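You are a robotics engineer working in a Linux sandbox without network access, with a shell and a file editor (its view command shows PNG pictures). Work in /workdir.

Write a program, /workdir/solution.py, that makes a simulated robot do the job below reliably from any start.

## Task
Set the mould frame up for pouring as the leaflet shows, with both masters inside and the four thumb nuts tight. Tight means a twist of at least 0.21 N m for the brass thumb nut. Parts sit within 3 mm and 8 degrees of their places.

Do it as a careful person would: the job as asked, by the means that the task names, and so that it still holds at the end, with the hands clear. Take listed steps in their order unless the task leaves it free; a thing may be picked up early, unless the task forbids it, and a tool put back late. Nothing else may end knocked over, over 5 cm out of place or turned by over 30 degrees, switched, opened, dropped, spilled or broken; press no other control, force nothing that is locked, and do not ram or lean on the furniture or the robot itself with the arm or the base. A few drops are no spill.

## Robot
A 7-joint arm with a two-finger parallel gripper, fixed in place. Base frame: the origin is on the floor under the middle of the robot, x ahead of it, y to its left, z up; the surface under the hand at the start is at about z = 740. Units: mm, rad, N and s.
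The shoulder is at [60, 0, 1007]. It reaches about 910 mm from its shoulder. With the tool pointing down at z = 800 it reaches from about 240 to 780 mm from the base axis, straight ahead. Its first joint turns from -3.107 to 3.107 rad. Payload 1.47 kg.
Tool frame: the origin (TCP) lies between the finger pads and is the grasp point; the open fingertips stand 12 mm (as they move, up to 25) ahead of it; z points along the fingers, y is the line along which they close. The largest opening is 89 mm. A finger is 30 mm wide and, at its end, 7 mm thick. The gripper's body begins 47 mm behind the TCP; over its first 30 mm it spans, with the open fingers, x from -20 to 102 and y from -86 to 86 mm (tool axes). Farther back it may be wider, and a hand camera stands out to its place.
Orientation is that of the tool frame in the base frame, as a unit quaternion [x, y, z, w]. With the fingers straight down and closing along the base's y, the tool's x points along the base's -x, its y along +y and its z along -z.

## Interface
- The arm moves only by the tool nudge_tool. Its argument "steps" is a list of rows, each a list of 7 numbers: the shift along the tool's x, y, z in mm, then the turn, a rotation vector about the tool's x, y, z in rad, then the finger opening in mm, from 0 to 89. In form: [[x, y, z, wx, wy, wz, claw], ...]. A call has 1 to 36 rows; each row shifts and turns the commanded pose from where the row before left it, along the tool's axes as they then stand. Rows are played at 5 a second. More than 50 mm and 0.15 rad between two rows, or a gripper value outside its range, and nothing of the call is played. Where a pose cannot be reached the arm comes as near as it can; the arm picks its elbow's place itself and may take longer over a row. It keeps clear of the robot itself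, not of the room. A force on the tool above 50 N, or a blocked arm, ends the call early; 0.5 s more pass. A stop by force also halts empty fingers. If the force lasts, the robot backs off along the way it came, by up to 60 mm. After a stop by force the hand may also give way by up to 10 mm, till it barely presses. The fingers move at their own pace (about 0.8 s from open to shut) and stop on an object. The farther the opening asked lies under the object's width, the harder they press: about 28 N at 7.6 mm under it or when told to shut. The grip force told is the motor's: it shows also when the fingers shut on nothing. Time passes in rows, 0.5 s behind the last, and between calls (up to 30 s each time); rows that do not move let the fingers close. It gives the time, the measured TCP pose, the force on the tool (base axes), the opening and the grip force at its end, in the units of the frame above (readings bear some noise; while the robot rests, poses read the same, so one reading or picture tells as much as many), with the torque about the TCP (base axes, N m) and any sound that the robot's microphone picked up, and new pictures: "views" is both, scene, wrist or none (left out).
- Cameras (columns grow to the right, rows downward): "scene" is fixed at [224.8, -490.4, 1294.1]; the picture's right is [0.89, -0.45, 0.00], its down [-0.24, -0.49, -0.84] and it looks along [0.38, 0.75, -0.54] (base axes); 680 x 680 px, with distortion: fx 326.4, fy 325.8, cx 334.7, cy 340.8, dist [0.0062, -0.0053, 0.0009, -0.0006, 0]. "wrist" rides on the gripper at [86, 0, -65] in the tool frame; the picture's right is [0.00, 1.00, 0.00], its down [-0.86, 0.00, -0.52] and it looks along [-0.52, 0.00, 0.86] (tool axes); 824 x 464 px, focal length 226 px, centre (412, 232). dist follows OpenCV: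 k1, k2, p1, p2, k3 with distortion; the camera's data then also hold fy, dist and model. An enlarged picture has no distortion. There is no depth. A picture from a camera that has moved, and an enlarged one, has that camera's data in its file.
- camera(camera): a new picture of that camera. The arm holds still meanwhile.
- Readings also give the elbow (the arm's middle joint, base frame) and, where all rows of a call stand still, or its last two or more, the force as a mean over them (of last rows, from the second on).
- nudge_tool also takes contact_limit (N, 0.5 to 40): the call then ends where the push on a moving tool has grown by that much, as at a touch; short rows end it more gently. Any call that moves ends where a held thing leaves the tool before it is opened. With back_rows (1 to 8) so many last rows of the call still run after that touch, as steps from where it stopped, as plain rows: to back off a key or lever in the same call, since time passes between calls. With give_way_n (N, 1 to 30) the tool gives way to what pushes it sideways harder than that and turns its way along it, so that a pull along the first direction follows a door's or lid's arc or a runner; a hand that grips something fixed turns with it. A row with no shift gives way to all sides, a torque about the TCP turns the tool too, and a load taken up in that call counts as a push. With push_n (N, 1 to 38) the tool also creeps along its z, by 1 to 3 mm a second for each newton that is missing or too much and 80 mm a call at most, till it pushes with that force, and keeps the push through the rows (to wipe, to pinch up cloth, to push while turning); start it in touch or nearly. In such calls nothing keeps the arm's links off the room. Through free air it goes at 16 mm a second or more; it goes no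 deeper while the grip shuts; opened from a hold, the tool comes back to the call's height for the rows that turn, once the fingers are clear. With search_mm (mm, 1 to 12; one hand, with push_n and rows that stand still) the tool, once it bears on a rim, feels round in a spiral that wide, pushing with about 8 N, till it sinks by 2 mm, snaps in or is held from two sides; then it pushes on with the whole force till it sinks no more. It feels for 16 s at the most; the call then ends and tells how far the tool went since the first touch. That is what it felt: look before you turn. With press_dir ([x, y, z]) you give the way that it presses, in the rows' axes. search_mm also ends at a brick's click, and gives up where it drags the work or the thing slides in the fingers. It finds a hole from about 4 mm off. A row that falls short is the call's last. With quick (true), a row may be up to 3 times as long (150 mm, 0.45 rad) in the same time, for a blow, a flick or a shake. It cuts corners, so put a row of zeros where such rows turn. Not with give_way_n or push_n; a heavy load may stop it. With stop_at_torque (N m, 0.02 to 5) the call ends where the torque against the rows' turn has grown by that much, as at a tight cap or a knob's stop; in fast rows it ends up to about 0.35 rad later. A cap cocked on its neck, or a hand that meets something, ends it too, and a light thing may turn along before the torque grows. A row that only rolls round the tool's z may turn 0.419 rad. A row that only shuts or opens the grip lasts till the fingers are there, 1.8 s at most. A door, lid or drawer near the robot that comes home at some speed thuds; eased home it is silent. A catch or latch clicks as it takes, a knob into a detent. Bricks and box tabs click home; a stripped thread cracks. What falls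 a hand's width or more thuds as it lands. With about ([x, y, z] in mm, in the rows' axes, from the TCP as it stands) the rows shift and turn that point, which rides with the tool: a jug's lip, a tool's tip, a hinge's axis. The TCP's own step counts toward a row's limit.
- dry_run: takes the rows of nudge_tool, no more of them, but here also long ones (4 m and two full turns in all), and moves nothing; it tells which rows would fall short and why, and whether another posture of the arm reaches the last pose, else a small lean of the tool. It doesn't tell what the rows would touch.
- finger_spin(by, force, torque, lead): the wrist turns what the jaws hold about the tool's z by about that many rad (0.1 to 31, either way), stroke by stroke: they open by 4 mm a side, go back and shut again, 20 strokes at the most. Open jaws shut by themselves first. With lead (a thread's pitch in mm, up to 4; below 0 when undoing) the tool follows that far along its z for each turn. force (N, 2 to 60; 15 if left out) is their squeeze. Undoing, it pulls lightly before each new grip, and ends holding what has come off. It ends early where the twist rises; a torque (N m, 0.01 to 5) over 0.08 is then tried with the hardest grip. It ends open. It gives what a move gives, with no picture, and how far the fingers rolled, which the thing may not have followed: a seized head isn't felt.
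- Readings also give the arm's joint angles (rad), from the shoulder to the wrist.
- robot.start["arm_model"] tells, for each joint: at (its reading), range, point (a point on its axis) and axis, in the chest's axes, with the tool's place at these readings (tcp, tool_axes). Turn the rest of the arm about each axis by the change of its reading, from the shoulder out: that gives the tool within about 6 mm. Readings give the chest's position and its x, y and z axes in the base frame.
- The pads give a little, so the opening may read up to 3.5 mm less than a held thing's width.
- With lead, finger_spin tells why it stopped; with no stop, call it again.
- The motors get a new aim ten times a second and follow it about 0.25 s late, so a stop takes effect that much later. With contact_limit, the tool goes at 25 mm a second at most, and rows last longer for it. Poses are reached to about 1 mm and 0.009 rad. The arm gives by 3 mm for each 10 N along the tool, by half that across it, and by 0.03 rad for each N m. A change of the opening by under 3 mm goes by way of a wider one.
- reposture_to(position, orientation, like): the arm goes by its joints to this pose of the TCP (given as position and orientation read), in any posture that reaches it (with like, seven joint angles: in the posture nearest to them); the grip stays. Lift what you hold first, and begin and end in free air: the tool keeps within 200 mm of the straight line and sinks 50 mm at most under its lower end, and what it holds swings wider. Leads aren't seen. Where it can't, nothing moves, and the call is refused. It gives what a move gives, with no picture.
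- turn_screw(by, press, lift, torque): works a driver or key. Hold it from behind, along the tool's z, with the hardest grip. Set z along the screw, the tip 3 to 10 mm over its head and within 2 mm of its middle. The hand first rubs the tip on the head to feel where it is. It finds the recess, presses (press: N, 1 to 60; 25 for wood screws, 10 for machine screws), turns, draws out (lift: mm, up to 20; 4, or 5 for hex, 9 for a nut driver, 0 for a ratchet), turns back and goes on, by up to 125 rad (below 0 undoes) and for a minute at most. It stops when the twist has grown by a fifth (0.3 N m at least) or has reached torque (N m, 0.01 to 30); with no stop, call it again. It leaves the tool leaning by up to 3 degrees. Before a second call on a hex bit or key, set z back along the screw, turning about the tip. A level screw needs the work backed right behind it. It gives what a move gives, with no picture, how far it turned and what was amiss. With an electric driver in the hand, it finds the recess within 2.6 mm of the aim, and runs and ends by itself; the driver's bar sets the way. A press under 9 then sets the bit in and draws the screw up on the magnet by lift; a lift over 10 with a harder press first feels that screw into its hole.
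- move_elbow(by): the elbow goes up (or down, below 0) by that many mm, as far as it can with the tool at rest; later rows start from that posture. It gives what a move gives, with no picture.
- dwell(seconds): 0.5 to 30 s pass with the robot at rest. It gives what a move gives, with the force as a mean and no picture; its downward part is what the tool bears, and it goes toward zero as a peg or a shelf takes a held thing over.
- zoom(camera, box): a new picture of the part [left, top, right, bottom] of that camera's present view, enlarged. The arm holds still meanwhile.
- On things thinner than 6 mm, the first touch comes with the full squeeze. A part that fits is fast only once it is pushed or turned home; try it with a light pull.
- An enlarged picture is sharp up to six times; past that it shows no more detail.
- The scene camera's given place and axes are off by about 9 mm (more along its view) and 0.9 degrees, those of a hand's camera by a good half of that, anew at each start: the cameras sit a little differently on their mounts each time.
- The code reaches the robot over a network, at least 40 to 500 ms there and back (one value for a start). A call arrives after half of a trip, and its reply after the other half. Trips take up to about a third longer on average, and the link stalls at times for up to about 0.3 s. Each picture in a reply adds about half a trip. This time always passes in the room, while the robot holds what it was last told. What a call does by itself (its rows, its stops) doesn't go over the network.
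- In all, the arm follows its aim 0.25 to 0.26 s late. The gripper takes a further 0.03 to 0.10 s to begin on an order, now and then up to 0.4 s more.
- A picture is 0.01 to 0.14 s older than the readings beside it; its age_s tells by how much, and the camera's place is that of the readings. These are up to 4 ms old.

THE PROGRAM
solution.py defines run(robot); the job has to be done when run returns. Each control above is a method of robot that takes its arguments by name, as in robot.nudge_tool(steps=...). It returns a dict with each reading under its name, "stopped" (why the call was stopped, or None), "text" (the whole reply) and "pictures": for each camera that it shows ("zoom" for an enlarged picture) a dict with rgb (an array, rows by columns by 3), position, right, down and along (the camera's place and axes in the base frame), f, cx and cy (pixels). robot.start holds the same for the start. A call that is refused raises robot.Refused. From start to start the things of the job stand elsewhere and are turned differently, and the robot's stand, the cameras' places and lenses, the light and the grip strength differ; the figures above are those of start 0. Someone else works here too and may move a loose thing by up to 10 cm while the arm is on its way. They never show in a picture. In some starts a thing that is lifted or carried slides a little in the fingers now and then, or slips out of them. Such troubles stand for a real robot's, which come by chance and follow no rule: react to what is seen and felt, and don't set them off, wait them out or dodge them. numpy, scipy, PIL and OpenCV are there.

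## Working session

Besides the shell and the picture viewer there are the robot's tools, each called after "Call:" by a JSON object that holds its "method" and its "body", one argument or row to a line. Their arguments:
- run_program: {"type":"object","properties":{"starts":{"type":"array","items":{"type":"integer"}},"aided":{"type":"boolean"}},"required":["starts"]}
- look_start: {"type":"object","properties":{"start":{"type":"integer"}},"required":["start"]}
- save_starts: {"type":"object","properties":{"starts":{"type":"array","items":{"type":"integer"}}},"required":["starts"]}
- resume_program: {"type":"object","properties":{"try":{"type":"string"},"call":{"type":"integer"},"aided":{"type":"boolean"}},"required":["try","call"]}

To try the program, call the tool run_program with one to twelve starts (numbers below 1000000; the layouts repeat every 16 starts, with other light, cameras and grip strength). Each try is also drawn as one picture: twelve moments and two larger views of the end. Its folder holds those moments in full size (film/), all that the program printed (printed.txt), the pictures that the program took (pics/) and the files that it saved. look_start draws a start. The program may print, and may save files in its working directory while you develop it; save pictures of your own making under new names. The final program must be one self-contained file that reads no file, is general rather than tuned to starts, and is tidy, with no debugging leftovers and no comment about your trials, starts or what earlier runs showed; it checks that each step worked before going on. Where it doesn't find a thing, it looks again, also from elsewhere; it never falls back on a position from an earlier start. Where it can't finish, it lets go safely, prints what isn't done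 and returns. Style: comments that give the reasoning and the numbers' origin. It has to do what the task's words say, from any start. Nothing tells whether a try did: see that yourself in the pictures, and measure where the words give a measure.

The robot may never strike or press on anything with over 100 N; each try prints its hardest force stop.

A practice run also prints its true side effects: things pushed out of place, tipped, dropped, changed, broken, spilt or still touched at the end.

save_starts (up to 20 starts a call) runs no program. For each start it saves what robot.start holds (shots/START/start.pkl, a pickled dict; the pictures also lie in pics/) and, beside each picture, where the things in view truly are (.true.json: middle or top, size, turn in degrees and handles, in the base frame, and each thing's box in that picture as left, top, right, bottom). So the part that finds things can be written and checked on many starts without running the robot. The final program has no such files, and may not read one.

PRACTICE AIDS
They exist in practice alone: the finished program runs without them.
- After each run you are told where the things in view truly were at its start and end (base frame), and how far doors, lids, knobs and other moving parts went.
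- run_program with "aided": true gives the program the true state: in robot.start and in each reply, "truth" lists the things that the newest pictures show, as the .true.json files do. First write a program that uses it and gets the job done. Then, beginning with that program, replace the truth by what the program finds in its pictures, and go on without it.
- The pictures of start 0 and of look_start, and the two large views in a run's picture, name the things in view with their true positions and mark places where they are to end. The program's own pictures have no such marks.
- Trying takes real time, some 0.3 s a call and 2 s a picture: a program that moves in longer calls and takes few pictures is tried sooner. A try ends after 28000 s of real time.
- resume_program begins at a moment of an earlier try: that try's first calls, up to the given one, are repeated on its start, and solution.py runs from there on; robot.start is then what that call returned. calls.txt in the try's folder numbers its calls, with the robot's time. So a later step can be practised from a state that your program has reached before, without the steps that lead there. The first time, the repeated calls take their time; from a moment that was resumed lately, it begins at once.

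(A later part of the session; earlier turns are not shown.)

```bash
cd /workdir && cat dev/src/f_find.py dev/src/g_plan.py
```

```text
# ---------------------------------------------------------------------------------------------------------------------
# Finding the base, and calibrating the camera on it
# ---------------------------------------------------------------------------------------------------------------------

def on_floor(points):
    x, y = abs(points[..., 0]), abs(points[..., 1])
    inside = (x < 53.4) & (y < 46.9) | (x < 61.9) & (y < 38.4)
    for hole_x, hole_y, radius in FLOOR_HOLES:
        inside &= norm(points[..., :2] - (hole_x, hole_y)) > radius
    return inside


def spot_base(view, near, within, depth_error=0.0):
    """Finds the base by its olive floor, which is greener than the bare metal and the mat round it."""
    image, shown = top_view(view, near + Z * FLOOR_TOP, within + 80, 2.5)
    red, blue = chroma(image)
    green = -red - blue
    green -= np.median(green[shown]) if shown.any() else 0
    # The top plate and the walls are far greener than the floor, and would drown it.
    green = np.where(shown & (green < 0.3) & (red > -0.2), np.maximum(green, -0.05), 0)
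    green += np.random.default_rng(0).normal(0, 0.02, green.shape)  # so that blank patches match nothing
    _, shift, yaw = best_match(green, 2.5, on_floor, 75, np.arange(0, 180, 5) * DEG)
    tilt = depth_error / 1000
    fits = [Fit(FLOOR, [view], upright(near + shift, yaw + flip), (2, 2, depth_error, tilt, tilt, 0.03),
                shifts=np.column_stack([X, Y, unit(view.camera.p - near - shift)])) for flip in (0, np.pi)]
    return max(fits, key=lambda fit: fit.quality)


def calibrate(eye, fits):
    """The camera's mount and the base's pose that agree best with the floor's edges in all these views.

    Each view's pose may be off by its own noise, about 0.1 mm and 0.6 mrad. The mount is told to be off by a few mm
    and half a degree, more along the view; the table is told to be at about z = 740.
    """
    base, traces = fits[-1].pose, [fit.traces[0] for fit in fits]
    spread = np.r_[5, 5, 15, 0.01, 0.01, 0.01, 50, 50, 2, 0.5, np.tile([0.1] * 3 + [0.0006] * 3, len(traces))]

    def unpack(values):
        v = values * spread
        mount = NOMINAL_MOUNT @ Pose(v[:3], turn(v[3:6]))
        place = upright(np.r_[base.p[:2], TABLE] + v[6:9], base.yaw + v[9])
        return mount, place, [Pose(e[:3], turn(e[3:])) for e in v[10:].reshape(-1, 6)]

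    def misses(values, i):
        mount, place, noise = unpack(values)
        return traces[i].misses(place, traces[i].view.hand @ noise[i] @ mount)

    trusts = [0.5 * t.weight / (1 + t.misses(fit.pose, fit.camera) ** 2) for t, fit in zip(traces, fits)]
    values, steps = np.zeros(len(spread)), 1e-3 * np.eye(len(spread))
    for _ in range(4):
        matrix, vector = np.eye(len(values)), values.copy()
        for i, trust in enumerate(trusts):
            own = np.r_[0:10, 10 + 6 * i:16 + 6 * i]
            miss = misses(values, i)
            slope = np.array([misses(values + steps[k], i) - miss for k in own]) * 1e3
            matrix[np.ix_(own, own)] += slope * trust @ slope.T
            vector[own] += slope * trust @ miss
        values -= np.linalg.solve(matrix, vector)
    eye.mount, place, _ = unpack(values)
    return place, np.sqrt(np.mean(values[10:] ** 2))


def crossings(view_a, pixels_a, view_b, pixels_b):
    """Where the rays through matched pixels of two views meet, for the pairs that do meet at a good angle."""
    a, b, between = view_a.rays(pixels_a), view_b.rays(pixels_b), view_b.camera.p - view_a.camera.p
    across = np.cross(a, b)
    sine = np.maximum(norm(across), 1e-6)
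    depth = (np.cross(between, b) * across).sum(1) / sine ** 2
    return (view_a.camera.p + a * depth[:, None])[(abs(across @ between) < 1.5 * sine) & (sine > 0.15) & (depth > 0)]


def spot_leaflet(views):
    """The leaflet's stand (origin mid-foot, x toward its back), from the sloping plane that its print lies in."""
    sift = cv2.SIFT_create(contrastThreshold=0.02)
    marks = [(view, *sift.detectAndCompute(cv2.cvtColor(view.rgb, cv2.COLOR_RGB2GRAY), view.open_part))
             for view in views]
    points = [np.zeros((0, 3))]
    for (a, spots_a, looks_a), (b, spots_b, looks_b) in itertools.combinations(marks, 2):
        if min(len(spots_a), len(spots_b)) > 2:
            pairs = [best for best, second in cv2.BFMatcher().knnMatch(looks_a, looks_b, k=2)
                     if best.distance < 0.75 * second.distance]
            if pairs:
                points.append(crossings(a, [spots_a[m.queryIdx].pt for m in pairs],
                                        b, [spots_b[m.trainIdx].pt for m in pairs]))
    points = np.concatenate(points)
    points = points[(points[:, 2] > TABLE + 30) & (points[:, 2] < TABLE + 280)]
    if len(points) < 40:
        return None
    # For the right heading all printed points lead down the slope to one foot line.
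    yaws = np.arange(-180, 180, 0.5) * DEG
    feet = np.array([level(yaw) for yaw in yaws]) @ points.T - (points[:, 2] - TABLE) / np.tan(LEAFLET_SLOPE)
    counts = np.array([np.histogram(row, 500, (0, 1500))[0] for row in feet])
    row, column = np.unravel_index((counts[:, 1:] + counts[:, :-1]).argmax(), (len(yaws), 499))
    printed = abs(feet[row] - 3 * (column + 1)) < 4
    if printed.sum() < 40:
        return None
    side = np.percentile(points[printed] @ level(yaws[row] + np.pi / 2), (1, 99)).mean()
    guess = upright(Z * TABLE, yaws[row]) @ Pose((np.median(feet[row, printed]), side, 0))
    board = Pose(R=turn(-Y * LEAFLET_SLOPE))
    fit = Fit(LEAFLET_BOARD, views, guess @ board, (1, 30, 0, 0, 0, 0.005), guess.R)
    return fit.pose @ board.inv()


def paper_colour(views, leaflet):
    """The colour of the leaflet's white paper, which takes up most of its area."""
    board = leaflet @ Pose(R=turn(-Y * LEAFLET_SLOPE))
    points = board([(x, y, 0) for x in range(20, 200, 9) for y in range(-190, 190, 9)])
    colours = [view.colours(view.project(points[None]))[0, view.shows(points)] for view in views]
    return np.percentile(np.concatenate(colours), 60, axis=0)


def likely_spots(kind, heights, views, leaflet, step=3.0):
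    """Spots over which, at these heights, the views agree on a patch of the thing's colour and size; best first."""
    depths, sides = np.arange(-340, 200, step), np.arange(-560, 560, step)
    grid = leaflet(depths[:, None, None] * X + sides[None, :, None] * Y)
    sums = np.zeros((len(heights), *grid.shape[:2], 2))
    for view in views:
        free = view.open_part
        stand = leaflet(LEAFLET.skin)
        stand = view.project(stand[view.camera.inv()(stand)[:, 2] > 10])
        if len(stand):  # the leaflet shows pictures of all the parts
            cv2.fillConvexPoly(free, cv2.convexHull(stand.astype(np.int32)), 0)
        layers = np.dstack([kind.mark_likeness(view.rgb * view.eye.gains) * free, free]).astype(np.float32)
        for total, height in zip(sums, heights):
            total += cv2.remap(layers, view.project(grid + Z * height).astype(np.float32), None, cv2.INTER_LINEAR)
    share = (sums[..., 0] / np.maximum(sums[..., 1], min(len(views), 1.5))).min(0)
    size = kind.solid.size[0] / 2 / step
    patch = cv2.GaussianBlur(share, (0, 0), 0.4 * size) - cv2.GaussianBlur(share, (0, 0), 1.8 * size)
    peaks = (patch > 0.12) & (patch == cv2.dilate(patch, np.ones((2 * int(size) + 1,) * 2)))
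    return grid[peaks][np.argsort(-patch[peaks])]


def fit_standing(kind, views, spot, spread, hiders=()):
    """The best fit of the thing standing near this spot, turned any way."""
    yaws = np.arange(0, kind.period, 0.27) if kind.period else [0.0]
    fits = [Fit(kind, views, upright(spot, yaw), (spread, spread, 0, 0, 0, 0.08 * bool(kind.period)), hiders=hiders)
            for yaw in yaws]
    return max(fits, key=lambda fit: fit.quality)


def fit_lying(kind, views, spot, hiders):
    """The best fit of a part that has dropped near this spot, whichever way up it has landed."""
    image, shown = top_view(views[0], spot + Z * kind.girth / 2, 60)
    _, _, boxes, middles = cv2.connectedComponentsWithStats(((kind.mark_likeness(image) > 0.5) & shown).astype(np.uint8))
    if len(middles) > 1:  # the spot may be at one end of the part's patch of colour
        shifts = middles[1:] - 60
        spot = spot + np.r_[shifts[(boxes[1:, cv2.CC_STAT_AREA] / (norm(shifts) ** 2 + 15 ** 2)).argmax()], 0]
    guesses = [kind.resting(spot, turn(Z * yaw) @ turn(Y * tilt)) for tilt in (0, *kind.rests)
               for yaw in np.arange(0, 2 * np.pi if np.sin(tilt) > 0.1 else kind.period or 0.1, 30 * DEG)]
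    rough = spot[2] > TABLE + 1  # on top of other things, neither height nor lean is known
    fits = [Fit(kind, views, guess, (4, 4, 5 * rough, 0.05 * rough, 0.05 * rough, 0.15), hiders=hiders)
            for guess in guesses]
    return max(fits, key=lambda fit: fit.quality * min(fit.seen, 0.5))


def nearest_views(views, point, leaflet, most=4):
    """The views that show this point from nearest by."""
    back = leaflet.inv()
    showing = [view for view in views if view.shows(point[None], 10)[0]
               and not LEAFLET.solid.hides(back(view.camera.p), back(point[None]))[0]]
    return sorted(showing, key=lambda view: norm(view.camera.p - point))[:most]


def on_plate(points):
    x, y = abs(points[..., 0]), abs(points[..., 1])
    return (x < 78) & (y < 63) & ~((x > 12) & (x < 52) & (y < 37))


def spot_plate(views, near, hiders=()):
    """The top plate, lying near this spot on its cradle or on the table."""
    fits = []
    for height in (CRADLE.height, 0):
        image, shown = top_view(views[0], near + Z * (height + PLATE.height), 190, 2.5)
        _, shift, yaw = best_match(PLATE.likeness(image) * shown, 2.5, on_plate, 105, np.arange(0, 180, 4) * DEG)
        fits.append(Fit(PLATE, views, upright(near + Z * height + shift, yaw), (2, 2, 0, 0, 0, 0.03), hiders=hiders))
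    return max(fits, key=lambda fit: fit.quality)


def on_rack(points):
    x, y = points[..., 0], points[..., 1]
    return (abs(x) < 44.5) & (abs(y) < 70.5) & (abs(y[..., None] - RACK_SLOTS).min(-1) > 3)


def spot_rack(view, near):
    """The rack and the walls that stand in it, from straight above, where the walls don't hide each other."""
    image, shown = top_view(view, near + Z * RACK.height, 150, 1.5)
    score, shift, yaw = best_match(WOOD(image) * shown, 1.5, on_rack, 90, np.arange(0, 180, 2) * DEG)
    DBG('rack', round(score, 2), shift.round(), yaw / DEG)
    if score < 0.45:
        return []
    things = [Thing(RACK, upright(near + shift, yaw))]
    for slot in RACK_SLOTS:
        pose = things[0].pose @ Pose((0, slot, RACK_FLOOR))
        for kind in (LONG_WALL, SHORT_WALL):
            # Seen from above, the top corners of a wall stand out over the mat, clear of the rack.
            ends = pose([(side * (kind.radius - inset), 0, 57) for side in (-1, 1) for inset in (3, 5, 7)])
            if acrylic(view.colours(view.project(ends[None]))).mean() > 0.4:
                things.append(Thing(kind, pose))
                break
    return things


# ---------------------------------------------------------------------------------------------------------------------
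# Planning grips and ways that keep clear of everything
# ---------------------------------------------------------------------------------------------------------------------

CRUISE = TABLE + ROD_TOP + 24  # nothing but the leaflet is higher than a nut on the tip of a rod


class Hand:
    """The room that the hand takes up at some opening, with the thing it holds if any."""

    def __init__(self, opening, load=None):
        boxes = gripper_boxes(opening)
        if load:
            boxes.append((Pose(load.middle, load.pose.R), load.kind.solid.size / 2))
        self.axes = np.concatenate([frame.R for frame, _ in boxes], 1)
        self.middles = np.concatenate([frame.p @ frame.R for frame, _ in boxes])
        self.halves = np.concatenate([half for _, half in boxes])
        self.corners = np.concatenate([frame(box(*half)) for frame, half in boxes])

    def distances(self, points):
        beyond = (abs(points @ self.axes - self.middles) - self.halves).reshape(len(points), len(self.halves) // 3, 3)
        return (norm(np.maximum(beyond, 0)) + np.minimum(beyond.max(2), 0)).min(1)

    def raised(self, tool, height=CRUISE):
        """The tool lifted till all of the hand is above this height."""
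        return tool.shifted(Z * max(0, height - tool(self.corners)[:, 2].min()))


class Obstacles:
    """The things to keep clear of, as points on their surfaces."""

    def __init__(self, things, leaflet):
        self.things, self.leaflet = things, leaflet
        self.points = [thing.pose(thing.kind.skin) for thing in things]
        self.middles = np.array([thing.middle for thing in things])
        self.radii = np.array([norm(thing.kind.solid.size) / 2 for thing in things])

    def gaps(self, hand, tool, most=25.0):
        """How near the hand or the forearm comes to the table, to the room's wall and to each thing close by."""
        corners, back, wrist = tool(hand.corners), tool.inv(), wrist_point(tool)
        gaps = [corners[:, 2].min() - TABLE, ROOM_WALL - self.leaflet.inv()(corners)[:, 0].max()]
        low, high = corners.min(0) - most, corners.max(0) + most
        for i in np.nonzero(hand.distances(back(self.middles)) < self.radii + most)[0]:
            points = self.points[i][((self.points[i] > low) & (self.points[i] < high)).all(1)]
            gaps.append(hand.distances(back(points)).min(initial=most))
        if wrist[2] < TABLE + 250:  # only a slanting hand brings the forearm, 110 mm thick, down among things
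            points, along = np.concatenate(self.points) - wrist, unit(SHOULDER - wrist)
            gaps.append(norm(points - np.clip(points @ along, 0, 250)[:, None] * along).min() - 55)
        return np.minimum(gaps, most)

    def best_of(self, choices, hand, margin=0.8):
        """Of (tool pose, cost) pairs, the pose that the hand can best come down to; None if there is none.

        Nothing here overhangs, so the way down is clear if the pose and the last stretch before it are.
        """
        best, least = None, np.inf
        for tool, cost in sorted(choices, key=lambda choice: choice[1]):
            roll = abs(roll_and_swing(tool)[0])
            cost += 0.01 * roll + max(0, roll - 2.5)
            if cost < least and tool.R[2, 2] < -0.55 and in_reach(tool) and in_reach(hand.raised(tool)):
                gaps = self.gaps(hand, tool)
                cost += (1 / np.maximum(gaps[1:], 0.1) - 1 / 25).sum()
                if cost < least and gaps.min() > margin and all(
                        self.gaps(hand, tool.shifted(Z * up)).min() > margin for up in (10, 25, 45)):
                    best, least = tool, cost
        return best

    def grip_for(self, thing):
        """The best tool pose for taking the thing, and the opening to come down with: a narrow one if need be."""
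        grips = grips_on(thing)
        for opening in (thing.kind.width + 14, thing.kind.width + 7):
            tool = self.best_of(grips, Hand(opening))
            if tool:
                return tool, opening
        raise Trouble(f"the hand can't get at a {thing.kind.name}")

    def route(self, hand, start, goal):
        """A way between two raised poses: straight, or else higher or nearer to the robot, round the leaflet."""
        wanted = min(12, self.gaps(hand, start).min() - 1, self.gaps(hand, goal).min() - 1)
        ways = []
        for back, up in ((0, 0), (0, 50), (70, 30), (140, 30), (70, 120), (160, 120), (70, 200)):
            shift = Z * up - self.leaflet.R[:, 0] * back
            stops = [start, *[pose.shifted(shift) for pose in (start, goal) if up and in_reach(pose.shifted(shift))], goal]
            legs = list(zip(stops, stops[1:]))
            fine = [pose for a, b in legs for pose in way_between(a, b, 15)]
            gap = min(self.gaps(hand, pose).min() for pose in fine)
            ways.append((gap, [pose for a, b in legs for pose in way_between(a, b)]))
            if gap > wanted:
                break
        gap, way = max(ways, key=lambda pair: pair[0])
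        if gap < min(wanted, 3):
            raise Trouble("there is no clear way for the hand")
        return way


def turns_of(kind):
    return np.arange(0, 2 * np.pi - 0.01, kind.period or 10 * DEG)


def grips_on(thing):
    """The tool poses that hold the thing, each with a cost: a straight grip is best.

    A slanting one reaches farther, or picks up what has fallen over. It takes the thing with the middle of the pads
    or, where that would bring them too low, with a corner of them. Near the table the hand can slant by about 60
    degrees with its camera on top, but only by 40 with the camera below.
    """
    kind, tip, corners = thing.kind, tip_reach(thing.kind.width), Hand(thing.kind.width).corners
    ways = [(0, (0, 0, tip), kind.tips, 0)] + [(0, (x, 0, tip), kind.tips, 0.3) for x in (-6, 6)]
    for tilt in np.array([-126, -90, -65, -45, -36, -25, -12, 12, 22, 30, 38, 46, 54, 62, 75, 90, 144]) * DEG:
        ways += [(tilt, (x, 0, tip - depth), kind.waist, 1 + 2 * abs(tilt) + cost)
                 for x, depth, cost in ((0, 12, 0), (-10, 4.5, 0.3), (10, 4.5, 0.3), (-12, 3.5, 0.6), (12, 3.5, 0.6))]
    grips = []
    for tilt, pad_point, height, cost in ways:
        grip = Pose(Z * height - tool_axes(0, tilt) @ pad_point, tool_axes(0, tilt))
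        cost += 4 * bool(tilt and grip(corners)[:, 2].min() < 1.5)  # from this grip it can't be stood up at once
        for yaw in turns_of(kind) + kind.across:
            tool = thing.pose @ upright((0, 0, 0), yaw) @ grip
            if tool.R[2, 2] < -0.3:
                grips += [(tool, cost), (tool.shifted(Z * 2.5), cost + 1)]
    return grips
```

```bash
cd /workdir && cat dev/src/h_bench.py
```

```text
# ---------------------------------------------------------------------------------------------------------------------
# Getting to know the bench
# ---------------------------------------------------------------------------------------------------------------------

LOOSE_KINDS = (KEY, TOADSTOOL, POST, FUNNEL, NUT, BLOCK, ACORN)  # those with the most telling colours first


class Bench:
    """What stands where on the table, kept up to date by looking; and moving about above it."""

    def __init__(self, arm):
        self.arm, self.eye = arm, Eye(arm)
        self.base = self.leaflet = None
        self.loose = []  # parts not yet fitted, and their stands
        self.fitted = []  # parts in the mould
        self.stood = []  # where on the table things have been found standing
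        self.load = None  # the part in the fingers, its pose being in the tool frame

    def things(self, but=None):
        return [thing for thing in (self.base, self.leaflet, *self.loose, *self.fitted) if thing is not but]

    def obstacles(self, but=None):
        return Obstacles(self.things(but), self.leaflet.pose)

    def hiders(self, view, near, but=None):
        """The solids, with their poses, that might stand between the camera and this point."""
        things = self.things(but)
        if self.load and self.load is not but:
            things.append(Thing(self.load.kind, view.hand @ self.load.pose))
        return [(thing.kind.solid, thing.pose) for thing in things
                if norm((thing.middle - near)[:2]) < thing.kind.radius + 130]

    def travel(self, goal, opening=None):
        """Goes up to where the hand is above everything, and on to this pose, which has to be as high."""
        hand = Hand(self.arm.width, self.load)
        start = hand.raised(self.arm.tool)
        if start.p[2] > self.arm.tool.p[2] + 3 and self.arm.move(start, 25):
            raise Trouble("the arm was stopped on its way up: " + self.arm.reply["stopped"])
        self.arm.lift_elbow()
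        self.arm.claw = opening or self.arm.claw
        if self.arm.play(self.obstacles().route(hand, self.arm.tool, goal)):
            raise Trouble("the arm was stopped on its way: " + self.arm.reply["stopped"])

    def parking(self):
        """A pose above the leaflet's top edge, so far out that the upper arm stands upright."""
        ahead = bearing(self.base.pose.p)
        roll = np.clip(roll_and_swing(self.arm.tool)[0], -2, 2)
        return Pose(SHOULDER + level(ahead) * 470 + Z * 40, tool_axes(ahead + roll))

    def relax_arm(self):
        """Each time the upper arm passes the vertical, joints 1 and 3 may wind toward their stops, against each other.

        With the upper arm upright their axes are one, so they can be wound back while the hand stays where it is.
        """
        arm = self.arm
        if abs(arm.reply["joint angles"][2]) > 1.7:
            self.travel(self.parking())
            arm.call("move_elbow", by=150)
            like = [bearing(arm.tool.p), 0, 0, *arm.reply["joint angles"][3:]]
            DBG('   relax', arm.reply['joint angles'])
            with contextlib.suppress(Trouble):  # if it is refused, the arm can still work as it is
                arm.call("reposture_to", position=arm.reply["position"], orientation=arm.reply["orientation"],
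                         like=[float(angle) for angle in like])
            DBG('   relaxed', arm.reply['joint angles'], arm.reply['stopped'])

    def find_base(self):
        """Looks out over the table from close to the robot till the base is seen; returns that view."""
        arm = self.arm
        arm.unwind(-2.5, 2.5)  # near its stops, the roll's sign can't be told from the tool's pose
        side, ahead = np.sign(roll_and_swing(arm.tool)[0]), bearing(arm.tool.p)
        for out, swing in ((320, 0), (400, 0), (340, 0.5), (340, -0.5), (340, 1.0), (340, -1.0)):
            way = level(ahead + swing)
            arm.move(Pose(SHOULDER + way * out + Z * 70, tool_axes(ahead + swing + side * 2.8)))
            view = self.eye.look()
            fit = spot_base(view, np.r_[(SHOULDER + way * (out + 100))[:2], TABLE], 400, 12)
            if fit.quality > 0.55 and fit.seen > 0.6:
                self.base = Thing(BASE, upright(np.r_[fit.pose.p[:2], TABLE]))
                return view
        raise Trouble("the mould frame is nowhere to be seen")

    def study_base(self, first_view):
        """Calibrates the camera on the base from all sides, and finds the leaflet behind it.

        The hand stays right over the base meanwhile, where the job itself needs free room.
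        """
        arm, eye = self.arm, self.eye
        side, fits, wides = np.sign(roll_and_swing(arm.tool)[0]), [], [first_view]
        for roll, tilt, distance, aside in ((2.7, 0, 300, 0), (2.7, 0, 200, 60), (1.57, -0.3, 210, 0), (1.0, 0.3, 190, -50),
                                            (0, 0.45, 220, 0), (-1.57, 0.5, 200, 0), (-1.2, 0, 200, -50),
                                            (-2.7, 0, 200, -60), (-2.7, -0.15, 290, 0)):
            floor = self.base.pose.p + Z * FLOOR_TOP
            goal = eye.aimed(floor, bearing(floor) + side * roll, tilt, distance, 0.08)
            arm.move(Hand(arm.width).raised(goal.shifted(goal.R[:, 1] * aside * side), CRUISE + 10))
            arm.lift_elbow()
            if abs(roll) > 2:
                wides.append(eye.look())
            fit = spot_base(eye.look(floor + box(77, 77, 0)), self.base.pose.p, 25, 3 if fits else 12)
            if fit.quality < 0.65 or fits and norm((fit.pose.p - floor)[:2]) > 12:
                fit = spot_base(eye.look(), self.base.pose.p, 130, 12)
                if fit.quality > 0.55 and norm((fit.pose.p - floor)[:2]) > 12:  # someone has moved it
                    self.base.pose, fits = upright(np.r_[fit.pose.p[:2], TABLE]), []
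                continue
            fits.append(fit)
            self.base.pose, scatter = calibrate(eye, fits)
        leaflet = spot_leaflet(wides) if len(fits) > 5 and scatter < 2 else None
        if leaflet:
            self.leaflet = Thing(LEAFLET, leaflet)
            eye.gains = eye.gains * 200 / paper_colour(wides, leaflet)
        return bool(leaflet)

    def look_from(self, depth, side, yaw):
        """A wide view from high over this spot of the table (in the leaflet's frame), as far as the arm reaches."""
        out = self.leaflet.pose((depth, side, 0)) - SHOULDER
        p = np.r_[SHOULDER[:2] + unit(out[:2]) * np.clip(norm(out[:2]), 280, 630), TABLE + 225]
        roll = np.clip(wrap(self.leaflet.pose.yaw + yaw - bearing(p)), -2.7, 2.7)
        goal, hand, obstacles = Pose(p, tool_axes(bearing(p) + roll)), Hand(self.arm.width, self.load), self.obstacles()
        for _ in range(8):
            if obstacles.gaps(hand, goal).min() < 20:
                goal = goal.shifted(-20 * self.leaflet.pose.R[:, 0])
        self.travel(goal)
        return self.eye.look()

    def look_down_on(self, point, height, half):
        """An enlarged view of a square round the point, from this high and as straight above it as the arm can get."""
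        hand, roll, out = Hand(self.arm.width, self.load), roll_and_swing(self.arm.tool)[0], bearing(point)
        choices = [(self.eye.aimed(point - level(out) * back, out + yaw, 0.25, height, 0.293),
                    0.05 * abs(yaw - roll) + back / 50)
                   for yaw in np.arange(-2.5, 2.6, 0.25) for back in (0, 40, 80, 120)]
        goal = self.obstacles().best_of(choices, hand)
        if goal is None:
            raise Trouble("the camera can't be brought over a spot")
        self.travel(hand.raised(goal))
        return self.eye.look(point + box(half, half, 0))

    def holds(self):
        """Whether the part that was taken is still between the fingers; the pads give by up to 3.5 mm."""
        return bool(self.load) and self.arm.width > self.load.kind.width - 3.5

    def check_hold(self):
        if not self.holds():
            raise Trouble(f"a {self.load.kind.name} has left the fingers")

    def refit(self, thing, spread, view=None):
        view = view or self.eye.look(thing.surroundings)
        return Fit(thing.kind, [view], thing.pose, spread, hiders=self.hiders(view, thing.middle, thing))

    def check_base(self, view=None):
        """Follows the mould, which stands loose, by its floor or, once that is on, its top plate; returns the view."""
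        mark = next((thing for thing in self.fitted if thing.kind is PLATE), self.base)
        kind, spread = (FLOOR, (2, 2, 0, 0, 0, 0.02)) if mark is self.base else (PLATE, (2, 2, 2, 0.015, 0.015, 0.02))
        view = view or self.eye.look(Thing(kind, mark.pose).surroundings)
        fit = Fit(kind, [view], mark.pose, spread, hiders=self.hiders(view, mark.middle, mark))
        DBG('   base', (fit.pose.p - mark.pose.p).round(2), round(wrap(fit.pose.yaw - mark.pose.yaw) * 1e3), round(fit.quality, 2), round(fit.seen, 2))
        lost = fit.seen > 0.08 and fit.quality < 0.45
        if lost:
            wide = self.look_from(-140, self.leaflet.pose.inv()(mark.middle)[1], np.copysign(2.7, roll_and_swing(self.arm.tool)[0]))
            fit = spot_base(wide, mark.pose.p, 130) if mark is self.base else spot_plate([wide], mark.pose.p)
            DBG('   base lost', (fit.pose.p - mark.pose.p).round(2), round(fit.quality, 2), round(fit.seen, 2))
        if fit.seen > 0.2 and fit.quality > 0.35:
            twist, shift = wrap(fit.pose.yaw - mark.pose.yaw, np.pi), (fit.pose.p - mark.pose.p) * (1, 1, 0)
            pivot = mark.pose.p
            for thing in (self.base, *self.fitted):
                thing.pose = thing.pose.turned(Z * twist, pivot).shifted(shift)
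        if lost:
            raise Trouble("the mould frame is not where it was")
        return view

    def free_spots(self, radius):
        """Spots within easy reach that have most room round them, each with a cost.

        They lie among the places where things have stood, so they are sure to be on the table.
        """
        stood = self.leaflet.pose.inv()(self.stood)
        low, high = stood.min(0) + 10, stood.max(0)
        spots = self.leaflet.pose([(depth, side, 0) for depth in np.arange(low[0], -20, 15)
                                   for side in np.arange(low[1], high[1], 15)])
        room = cKDTree(np.concatenate(self.obstacles().points)[:, :2]).query(spots[:, :2])[0] - radius
        reach = norm((spots - SHOULDER)[:, :2])
        costs = 60 / np.clip(room, 1, 70) + abs(reach - 480) / 400
        return [(spots[i], costs[i]) for i in np.argsort(costs)[:150] if room[i] > 12 and reach[i] < 660]

    def lacking(self):
        """The kinds of which fewer are known than the job has."""
        known = [thing.kind for thing in self.loose + self.fitted + [self.load] * bool(self.load)]
        return [kind for kind in (*LOOSE_KINDS, PLATE, SHORT_WALL, LONG_WALL)
                if kind is not BLOCK and known.count(kind) < kind.count]

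    def survey(self):
        """Finds all that is not in the mould yet; what is missed is looked for again from other sides."""
        self.arm.grip(max(self.arm.claw, self.arm.width) + 4)
        self.travel(Hand(self.arm.width).raised(self.arm.tool))
        self.arm.grip(WIDE_OPEN)
        views, before = [], self.loose
        for stations in ([(-100, 330, -2.7), (-140, 170, -2.9), (-140, 0, -2.7), (-140, -170, 2.9), (-100, -340, 2.7)],
                         [(30, -400, -1.6), (-230, -300, 0), (-220, 0, 0), (-230, 300, 0), (30, 380, 1.6)]):
            if roll_and_swing(self.arm.tool)[0] * stations[0][1] < 0:
                stations.reverse()
            views += [self.look_from(*station) for station in stations]
            self.take_stock(views, before)
            DBG('survey lacks', [k.name for k in self.lacking()], len(self.loose))
            if not self.lacking():
                return
        for kind in self.lacking():
            if kind.rests:
                self.find_fallen(kind, views)

    def examine(self, kind, spot, near):
        """Looks closely at a spot where a part may lie any way up; returns a list of the part, or an empty one."""
        view = self.look_down_on(spot, 170, 50)
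        fit = fit_lying(kind, [view, *near[:3]], spot, self.hiders(view, spot))
        part = Thing(kind, fit.pose)
        DBG('   examined', kind.name, spot.round(), part.middle.round(1), round(fit.pose.lean / DEG), round(fit.quality, 2), round(fit.seen, 2))
        known = any(norm(part.middle - thing.middle) < 12 for thing in self.things() if thing.kind in LOOSE_KINDS)
        # With so many poses to choose from, a shadow reaches the usual quality too.
        return [part] if fit.quality > kind.good + 0.15 and not known else []

    def find_fallen(self, kind, views):
        """Looks for dropped parts: on the table, on something low, or on top of the mould."""
        leaflet, leads = self.leaflet.pose, []
        for ground in (0, FLOOR_TOP, PLATE_TOP):
            for spot in likely_spots(kind, [ground + kind.girth / 2], views, leaflet)[:8] + Z * ground:
                near, under = nearest_views(views, spot, leaflet, 3), [t for t in self.things() if t.covers(spot)]
                known = any(thing.kind in LOOSE_KINDS and abs(thing.middle[2] - spot[2]) < 40 for thing in under)
                if near and not known and (under or not ground):
                    leads.append((fit_lying(kind, near, spot, self.hiders(near[0], spot)).quality, spot, near))
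        for _, spot, near in sorted(leads, key=lambda lead: -lead[0])[:5]:
            if kind in self.lacking():
                with contextlib.suppress(Trouble):  # a false lead may lie where the camera can't go
                    self.loose += self.examine(kind, spot, near)

    def find_rack(self, near):
        """The rack and its walls, from a look that is repeated till it is from right above them."""
        for _ in range(3):
            found = spot_rack(self.look_down_on(near + Z * 40, 220, 95), near)
            if not found or norm(found[0].pose.p - near) < 20:
                break
            near = found[0].pose.p
        return found

    def take_stock(self, views, before):
        """Finds the things that stand on the table. A part in a new place may have fallen over, so it is examined."""
        self.loose, leaflet = [], self.leaflet.pose
        for kind in (PLATE, RACK, *LOOSE_KINDS):
            wanted = kind.count - sum(thing.kind is kind for thing in self.fitted)
            for spot in likely_spots(kind, kind.marks, views, leaflet)[:14] if wanted else []:
                near = nearest_views(views, spot + Z * kind.height / 2, leaflet)
                if not wanted or not near or any(thing.covers(spot) for thing in self.things()):
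                    continue
                hiders = self.hiders(near[0], spot)
                if kind is RACK:
                    found = self.find_rack(spot)
                else:
                    fit = spot_plate(near, spot, hiders) if kind is PLATE else fit_standing(kind, near, spot, 2.5, hiders)
                    found = [Thing(kind, fit.pose)] if fit.quality > kind.good else []
                    if found and kind is PLATE and fit.pose.p[2] > TABLE + 8:
                        found.append(Thing(CRADLE, fit.pose.shifted(-Z * CRADLE.height)))
                    if found and kind.rests and before and all(norm(fit.pose.p - old.pose.p) > 8 for old in before):
                        with contextlib.suppress(Trouble):
                            found = self.examine(kind, spot, near)
                self.loose += found
                self.stood += [thing.pose.p for thing in found]
                wanted -= bool(found)
```

```bash
cd /workdir && cat dev/src/i_work.py
```

```text
# ---------------------------------------------------------------------------------------------------------------------
# Picking up and fitting
# ---------------------------------------------------------------------------------------------------------------------

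PITCH = 1.0  # the rods are M6
THREAD = 6.0  # how high over the plate a nut rests on the start of the thread
TIGHT = 0.3  # N m; the task asks for 0.21, and the wrist's reading has 0.02 of noise


class Seat:
    """A part's place in the mould frame. depth is how far the part sinks from its first possible touch till home."""

    def __init__(self, kind, spot, height, depth, yaw=0.0):
        self.kind, self.pose, self.depth = kind, upright((*spot, height), yaw), depth
        self.part = None  # what has been put there
        self.tool = None  # the tool's pose, in the mould frame, that brings it home
        self.felt_home = False
        self.rolled = 0.0  # how far a nut has been spun
        self.done = False


def leaflet_steps():
    """The seats in the order of the leaflet's steps 2 to 9; the nuts go crosswise, to draw the plate down evenly."""
    return [*[Seat(KEY, hole, SEAT, 8) for hole in KEY_HOLES],
            Seat(ACORN, (24, 0), SEAT, 8), Seat(TOADSTOOL, (-22, 0), SEAT, 8),
            *[Seat(POST, rod, SEAT, ROD_TOP - SEAT) for rod in RODS],
            *[Seat(SHORT_WALL, (x, 0), SEAT, 60, np.pi / 2) for x in (-65, 65)],
            *[Seat(LONG_WALL, (0, y), SEAT, 60) for y in (-50, 50)],
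            Seat(PLATE, (0, 0), PLATE_SEAT, ROD_TOP - PLATE_SEAT),
            *[Seat(NUT, RODS[i], PLATE_TOP, ROD_TOP - PLATE_TOP) for i in (0, 3, 1, 2)],
            Seat(FUNNEL, (0, 0), PLATE_TOP - 19, 19)]


def squared(hold, kind):
    """A part's pose in the tool frame once the flat pads have centred it and pressed it square."""
    axis = unit(hold.R[:, 2] * (1, 0, 1))
    pose = hold.turned(np.cross(hold.R[:, 2], axis), hold(Z * kind.waist))
    if kind.period:
        pose = pose @ Pose(R=turn(Z * wrap(heading(pose.R[1]), np.pi / 2)))
    return Pose(pose.p * (1, 0, 1), pose.R)


def slant(load):
    """The tool's tilt at which the part in its fingers is upright."""
    return np.arctan2(load.pose.R[0, 2], -load.pose.R[2, 2])


class Fitter:
    """Does the job, seat by seat."""

    def __init__(self, robot):
        self.arm = Arm(robot)
        self.bench = Bench(self.arm)
        self.seats = leaflet_steps()

    def pick(self, thing):
        """Takes the thing and lifts it a little, after a last look from just above it."""
        arm, bench, kind = self.arm, self.bench, thing.kind
        tool, opening = bench.obstacles(thing).grip_for(thing)
        grip, hand = thing.pose.inv() @ tool, Hand(opening)
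        bench.travel(hand.raised(tool), opening)
        arm.move(hand.raised(tool, thing.pose(kind.solid.corners)[:, 2].max() + 8), 25)
        fit = bench.refit(thing, (2, 2, 0, 0, 0, 0.04 * bool(kind.period or thing.pose.lean > 0.5)))
        DBG(kind.name, thing.pose.p.round(), 'seen', (fit.pose.p - thing.pose.p).round(1), round(fit.quality, 2), round(fit.seen, 2), 'tilt', round(180 - grip.lean / DEG), round(180 - tool.lean / DEG), 'gap', bench.obstacles(thing).gaps(hand, tool)[1:].min().round(1))
        bench.loose.remove(thing)  # from here on it is either in the hand or has to be looked for anew
        if fit.quality < kind.good:
            raise Trouble(f"a {kind.name} is not where it was")
        thing.pose = fit.pose
        tool = thing.pose @ grip
        if arm.move(tool, 5, contact_limit=4) and norm(arm.tool.p - tool.p) > 2.5:
            raise Trouble(f"the hand touched something on its way down to a {kind.name}")
        arm.settle(tool, 0.6, 0.7, 0.01, 2)
        arm.grip(kind.width - 9)
        DBG('   width', arm.width, arm.force.round(1), (arm.tool.p - tool.p).round(1), arm.reply['grasp_force'])
        if abs(arm.width - kind.width) > 3:
            arm.grip(opening)
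            raise Trouble(f"the fingers did not close on a {kind.name}")
        thing.pose = squared(arm.tool.inv() @ thing.pose, kind)
        bench.load = thing
        arm.move(arm.tool.shifted(20 * Z), 7)
        bench.check_hold()

    def check_load(self):
        """Looks how the part sits in the fingers: as it was taken, or slid down."""
        load, arm = self.bench.load, self.arm
        held = Thing(load.kind, arm.tool @ load.pose)
        view = self.bench.eye.look(np.r_[held.surroundings, held.surroundings - 8 * Z])
        self.bench.check_hold()
        guess = view.hand @ load.pose
        axes = np.column_stack([np.cross(view.hand.R[:, 1], guess.R[:, 2]), view.hand.R[:, 1], guess.R[:, 2]])
        pivot, roll = guess(Z * load.kind.waist), 0.003 * bool(load.kind.period)
        firm = Fit(load.kind, [view], guess, (0.5, 0.3, 0.2, 0.003, 0.005, roll), axes, pivot)
        slid = Fit(load.kind, [view], guess.shifted(-3 * Z), (0.7, 0.3, 4, 0.003, 0.02, roll), axes, pivot)
        # One picture tells the height only to about 1.4 mm, so a slide has to fit clearly better.
        fit = slid if slid.quality > firm.quality + 0.06 and abs(slid.pose.p[2] - guess.p[2]) > 1.4 else firm
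        DBG('   hold', *[(axes.T @ (f.pose.p - guess.p)).round(2) for f in (firm, slid)], (turn_vector(slid.pose.R @ guess.R.T) @ axes * 1e3).round()[1], round(firm.quality, 2), round(slid.quality, 2), 'SLID' * (fit is slid))
        load.pose = view.hand.inv() @ fit.pose

    def let_go(self):
        """Opens the fingers just enough to clear the part, as there is little room in the mould."""
        part, self.bench.load = self.bench.load, None
        part.pose = self.arm.tool @ part.pose
        self.arm.grip(part.kind.width + 6)
        return part

    def set_down(self):
        """Sets the part in the fingers down on a free spot, as nearly upright as its grip allows; returns it."""
        arm, bench, load = self.arm, self.bench, self.bench.load
        hand, obstacles, spots = Hand(load.kind.width + 6), bench.obstacles(), bench.free_spots(load.kind.radius)

        def lowered(spot, yaw, rest):
            R = tool_axes(yaw, slant(load) - np.sign(slant(load)) * rest)
            return load.kind.resting(spot, R @ load.pose.R) @ load.pose.inv()

        for rest in (0, *load.kind.rests):
            choices = {lowered(spot, yaw, rest): (cost, spot, yaw)
                       for spot, cost in spots for yaw in np.arange(0, 360, 30) * DEG}
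            tool = obstacles.best_of([(tool, choice[0]) for tool, choice in choices.items()], hand, 0)
            if tool:
                break
        else:
            raise Trouble(f"there is no room to set a {load.kind.name} down")
        bench.travel(Hand(arm.width, load).raised(tool))
        self.check_load()
        tool = lowered(*choices[tool][1:], rest)
        arm.move(tool.shifted(Z * 14), 20)
        if not arm.move(tool.shifted(Z * 3), 3, contact_limit=3):
            arm.settle(tool.shifted(Z * 3), 2, 1.5, 0.007, 3)
            arm.move(tool.shifted(-Z * 4), 1.2, contact_limit=2)
        DBG('   set down', round(rest / DEG), arm.tool(load.pose.p).round(1), (arm.tool.p - tool.p).round(1), bool(arm.reply['stopped']))
        bench.check_hold()
        bench.loose.append(self.let_go())
        load.pose = load.pose.shifted(Z * (TABLE - load.pose(load.kind.solid.corners)[:, 2].min()))
        return load

    def put_away(self):
        """Frees the hand: a wall goes back into the rack, the plate on to its cradle, all else on to the table."""
        bench, load = self.bench, self.bench.load
        if load.kind.rests:
            self.set_down()
            return
        bench.travel(Hand(self.arm.width, load).raised(load.found_at @ load.pose.inv()))
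        self.check_load()
        goal = load.found_at @ load.pose.inv()
        self.touch_down(goal, RACK.height - RACK_FLOOR)
        self.find_hole(goal, RACK.height - RACK_FLOOR)
        self.push_home(goal)
        bench.loose.append(self.let_go())

    def fetch(self, kind):
        """Gets a part of this kind into a straight grip; only the funnel has room to go in from a slanting one."""
        bench = self.bench
        if not bench.load:
            parts = [thing for thing in bench.loose if thing.kind is kind]
            if not parts:
                raise Trouble(f"no {kind.name} is to be seen")
            # One that has dropped into the mould would be in the way; of the rest, the near ones make room for the far.
            self.pick(min(parts, key=lambda part: (not bench.base.covers(part.middle), norm(part.middle - SHOULDER))))
        for _ in range(4):
            if abs(slant(bench.load)) < (1 if kind is FUNNEL else 0.1):
                return
            self.pick(self.set_down())
        raise Trouble(f"a {kind.name} can't be stood upright")

    def place(self, seat):
        """Brings the part in the fingers into its seat; a nut is left on the start of its thread."""
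        arm, bench, load, kind = self.arm, self.bench, self.bench.load, seat.kind
        tools = [bench.base.pose @ seat.pose @ upright(Z * 3, yaw) @ load.pose.inv() for yaw in turns_of(kind)]
        if kind is NUT:  # the strokes that spin it need the wrist far from its stops
            tools = [tool for tool in tools if 0.5 < roll_and_swing(tool)[0] < 1.4]
        tool = bench.obstacles().best_of([(tool, 0) for tool in tools], Hand(kind.width + 6))
        if tool is None:
            raise Trouble(f"the hand has no room to fit a {kind.name}")
        spot = bench.base.pose.inv() @ tool.shifted(-Z * 3) @ load.pose
        bench.travel(Hand(arm.width, load).raised(tool))
        view = bench.check_base()
        self.check_load()
        goal = bench.base.pose @ spot @ load.pose.inv()
        if kind is NUT:  # the mould is followed by its plate by now, which has 1 mm of play on the rods
            fit = Fit(ROD_TIP, [view], bench.base.pose @ spot, (0.8, 0.8, 0, 0, 0, 0))
            DBG('   rod', (fit.pose.p - bench.base.pose(spot.p)).round(2), round(fit.quality, 2), round(fit.seen, 2))
            goal = goal.shifted((fit.pose.p - bench.base.pose(spot.p)) * (fit.quality > 0.6))
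        self.touch_down(goal, seat.depth)
        if kind is NUT:
            self.start_nut(goal)
            seat.felt_home, seat.rolled, bench.load = False, 0.0, None
        else:  # one that slipped out just now may well have dropped into place
            self.find_hole(goal, seat.depth)
            seat.felt_home = self.push_home(goal)
            self.let_go()
        seat.part, seat.tool, load.pose = load, bench.base.pose.inv() @ goal, bench.base.pose @ spot
        bench.fitted.append(load)

    def short_of(self, goal):
        """Where the foot of the part in the fingers is, from where the goal puts it."""
        foot = self.bench.load.pose.p
        return self.arm.tool(foot) - goal(foot)

    def sidestep(self, goal, k):
        """Slides the part, under a light push, to the k-th point of a spiral that covers the ground evenly.

        The base is loose and slides at 3 to 5 N, so the robot's own search, which pushes with 8 N, would drag it.
        """
        tool = self.arm.tool
        shift = (level(2.4 * k) * 0.33 * np.sqrt(k) - self.short_of(goal)) * (1, 1, 0)
        self.arm.play([tool.shifted(shift * s) for s in (0.35, 0.7, 1)], push_n=2.5, press_dir=(-tool.R[2]).tolist())

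    def ease(self):
        """Pushes lightly and gives way sideways, so that a chamfer can lead the part in."""
        tool = self.arm.tool
        self.arm.play([tool] * 8, push_n=4, give_way_n=1, press_dir=(-tool.R[2]).tolist())

    def touch_down(self, goal, rim):
        """Lowers the part till it lands on the rim of its place, rim mm over the goal, or has just passed that."""
        arm = self.arm
        arm.move(goal.shifted(Z * (rim + 15)), 20)
        if self.bench.holds() and not arm.move(goal.shifted(Z * (rim + 3)), 3, contact_limit=4):
            arm.settle(goal.shifted(Z * (rim + 3)), 0.5, 1, 0.007, 3, point=self.bench.load.pose.p)
            arm.move(arm.tool.shifted(-7 * Z), 1.2, contact_limit=3)
        DBG('   first', self.short_of(goal).round(1))

    def find_hole(self, goal, rim):
        """Feels round on the rim till the part sinks in; 30 steps reach 1.8 mm out, twice what the aim is ever off."""
        for k in range(30):
            if self.short_of(goal)[2] < rim - 1.7 or not self.bench.holds():
                DBG('   touch', k, self.short_of(goal).round(1))
                return
            self.sidestep(goal, k)
        DBG('   touch', self.short_of(goal).round(1))
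        raise Trouble(f"a {self.bench.load.kind.name} finds no way into its place")

    def push_home(self, goal):
        """Pushes the part down, working it loose where it catches; tells if it got all the way.

        One that has slid in the fingers is home sooner, so a no still has to be checked.
        """
        arm = self.arm
        for k in range(9):
            if not self.bench.holds():
                break
            if k > 1 and k % 2:
                self.sidestep(goal, k - 3)
            elif k > 1:
                self.ease()
            height = self.short_of(goal)[2]
            arm.move(arm.tool.shifted(-Z * (height - 0.2)), 4 if height > 12 else 1.5, contact_limit=8)
            DBG('   down', self.short_of(goal).round(1), arm.force.round(), bool(arm.reply['stopped']))
            if self.short_of(goal)[2] < 1 + 0.1 * k:
                return self.bench.holds()
        return False

    def start_nut(self, goal):
        """Works the nut over the rod's chamfered tip; from there it slides down to the start of the thread."""
        for k in range(0, 40, 3):
            self.bench.check_hold()
            self.ease()
            DBG('   eased', self.short_of(goal).round(1), self.arm.force.round(1))
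            if self.short_of(goal)[2] < THREAD + 3.5:  # on the chamfer it stands 4.4 mm and more above the thread
                self.ease()
                DBG('   eased', self.short_of(goal).round(1), self.arm.force.round(1), round((np.pi - self.arm.tool.lean) * 1e3))
                self.bench.check_hold()
                if self.short_of(goal)[2] < THREAD - 2.5:  # it has gone down beside the rod
                    break
                return
            self.sidestep(goal, k)
        raise Trouble("a thumb nut has not gone on its rod")

    def tighten(self, seat):
        """Spins the nut down its thread till the twist is reached. That takes three calls; more mean that it slips."""
        arm, bench = self.arm, self.bench
        if norm(arm.tool.p - bench.base.pose(seat.tool.p)) > 15:
            bench.travel(Hand(NUT.width + 12).raised(bench.base.pose @ seat.tool), NUT.width + 12)
            bench.check_base()
            arm.move((bench.base.pose @ seat.tool).shifted(Z * self.thread_left(seat)), 4, contact_limit=4)
        for torque in (TIGHT,) * 4 + (TIGHT - 0.05,) * 2:
            why = arm.call("finger_spin", by=31, lead=PITCH, torque=torque)
            arm.claw = arm.width
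            seat.rolled += arm.reply["fingers rolled"]
            DBG('   spun', round(seat.rolled, 1), arm.reply['strokes'], (arm.tool.p - bench.base.pose(seat.tool.p)).round(1), np.round(arm.reply['joint angles'], 1), why)
            if why and "torque asked" in why:
                seat.felt_home = self.thread_left(seat) < 1
                return
            height = bench.base.pose(seat.tool.p)[2] + self.thread_left(seat)
            arm.move(Pose(np.r_[arm.tool.p[:2], height], tool_axes(arm.tool.yaw)))
            arm.unwind(-1, -0.7)
            arm.lift_elbow()
        raise Trouble("a thumb nut does not come tight")

    @staticmethod
    def thread_left(seat):
        return max(0, THREAD - PITCH * seat.rolled / (2 * np.pi))

    def feel_top(self, part):
        """Presses lightly on a fitted part with the fingertips; tells how much higher it stands than it should."""
        arm, kind, hand = self.arm, part.kind, Hand(part.kind.straddle)
        top = part.pose(Z * (kind.height + tip_reach(kind.straddle)))
        tool = self.bench.obstacles(part).best_of(
            [(Pose(top, tool_axes(part.pose.yaw + kind.across + yaw)), 0) for yaw in turns_of(kind)], hand)
        if tool is None:
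            raise Trouble(f"the hand has no room to feel a {kind.name}")
        self.bench.travel(hand.raised(tool, CRUISE + 20), kind.straddle)
        if not arm.move(tool.shifted(Z * 6), 4, contact_limit=4):
            arm.move(tool.shifted(-Z * 5), 1.2, contact_limit=4)
        DBG('   felt top', (arm.tool.p - top).round(1), arm.force.round(1), bool(arm.reply['stopped']))
        return arm.tool.p[2] - top[2]

    def check_seated(self, seat):
        """Looks, and in doubt feels, whether the part is all the way down; if not, it is taken out again."""
        bench, part, kind = self.bench, seat.part, seat.kind
        view = bench.check_base(bench.look_down_on(bench.base.pose(Z * 50), 190, 85))
        cant = 0.02 * (kind is PLATE)
        fit = bench.refit(part, (0.6, 0.6, 3 if seat.felt_home else 6, cant, cant, 0.02 * bool(kind.period)), view)
        seen, high = fit.quality > kind.good, (fit.pose(kind.solid.corners) - part.pose(kind.solid.corners))[:, 2].max()
        DBG('   sits', (fit.pose.p - part.pose.p).round(2), round(high, 1), round(fit.quality, 2), round(fit.seen, 2))
        # The picture tells the height of the plate's corners to 0.5 mm, but that of a small part only to 2 mm.
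        if kind is PLATE:
            home = seen and high < 1.3
        elif seen and seat.felt_home and high < 3.5:
            home = True
        else:
            high = self.feel_top(part) if seen or seat.felt_home else -np.inf
            home = abs(high) < 2
        if home:
            return
        if kind is not NUT:  # a nut that is tight too high up can't be pulled off
            seat.part = None
            bench.fitted.remove(part)
            if seen and high > 0:
                part.pose = upright(fit.pose.p, fit.pose.yaw) if kind is PLATE else part.pose.shifted(Z * high)
                bench.loose.append(part)
                self.pick(part)
        raise Trouble(f"a {kind.name} does not sit in its place")

    def recover(self, afresh):
        """After a trouble: a part that is still held gets another try, unless afresh; else all is looked for anew."""
        if afresh and self.bench.holds():
            self.put_away()
        if not self.bench.holds():
            self.bench.load = None
            self.bench.survey()
            DUMP(self)

    def fill(self, seat, attempts=7):
        for attempt in range(attempts):
            try:
                if attempt or not self.bench.loose:
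                    self.recover(afresh=attempt % 3 == 0)
                if not seat.part:
                    self.fetch(seat.kind)
                    self.place(seat)
                if seat.kind is NUT and not seat.felt_home:
                    self.tighten(seat)
                self.check_seated(seat)
                seat.done = True
                self.bench.relax_arm()
                DUMP(self)
                return
            except Trouble:
                DBG('TROUBLE', _sys.exc_info()[1], '|', (self.arm.reply['stopped'] or '')[:40], self.arm.width)
                if attempt == attempts - 1:
                    raise

    def work(self):
        if not any(self.bench.study_base(self.bench.find_base()) for _ in range(3)):
            raise Trouble("the camera could not be calibrated on the mould frame")
        for seat in self.seats:
            self.fill(seat)

    def stand_clear(self):
        """Puts down what is still held, and lifts the hand well away from the mould."""
        bench = self.bench
        if bench.holds():
            self.put_away()
        if bench.leaflet:
            bench.load = None
            bench.travel(bench.parking())


def run(robot):
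    fitter = Fitter(robot)
    for phase in (fitter.work, fitter.stand_clear):
        try:
            phase()
        except Trouble as trouble:
            print(f"Stopped: {trouble}.")
    left = [seat.kind.name for seat in fitter.seats if not seat.done]
    print("Not fitted: " + ", ".join(left) + "." if left else "The mould frame is set up for pouring.")
```

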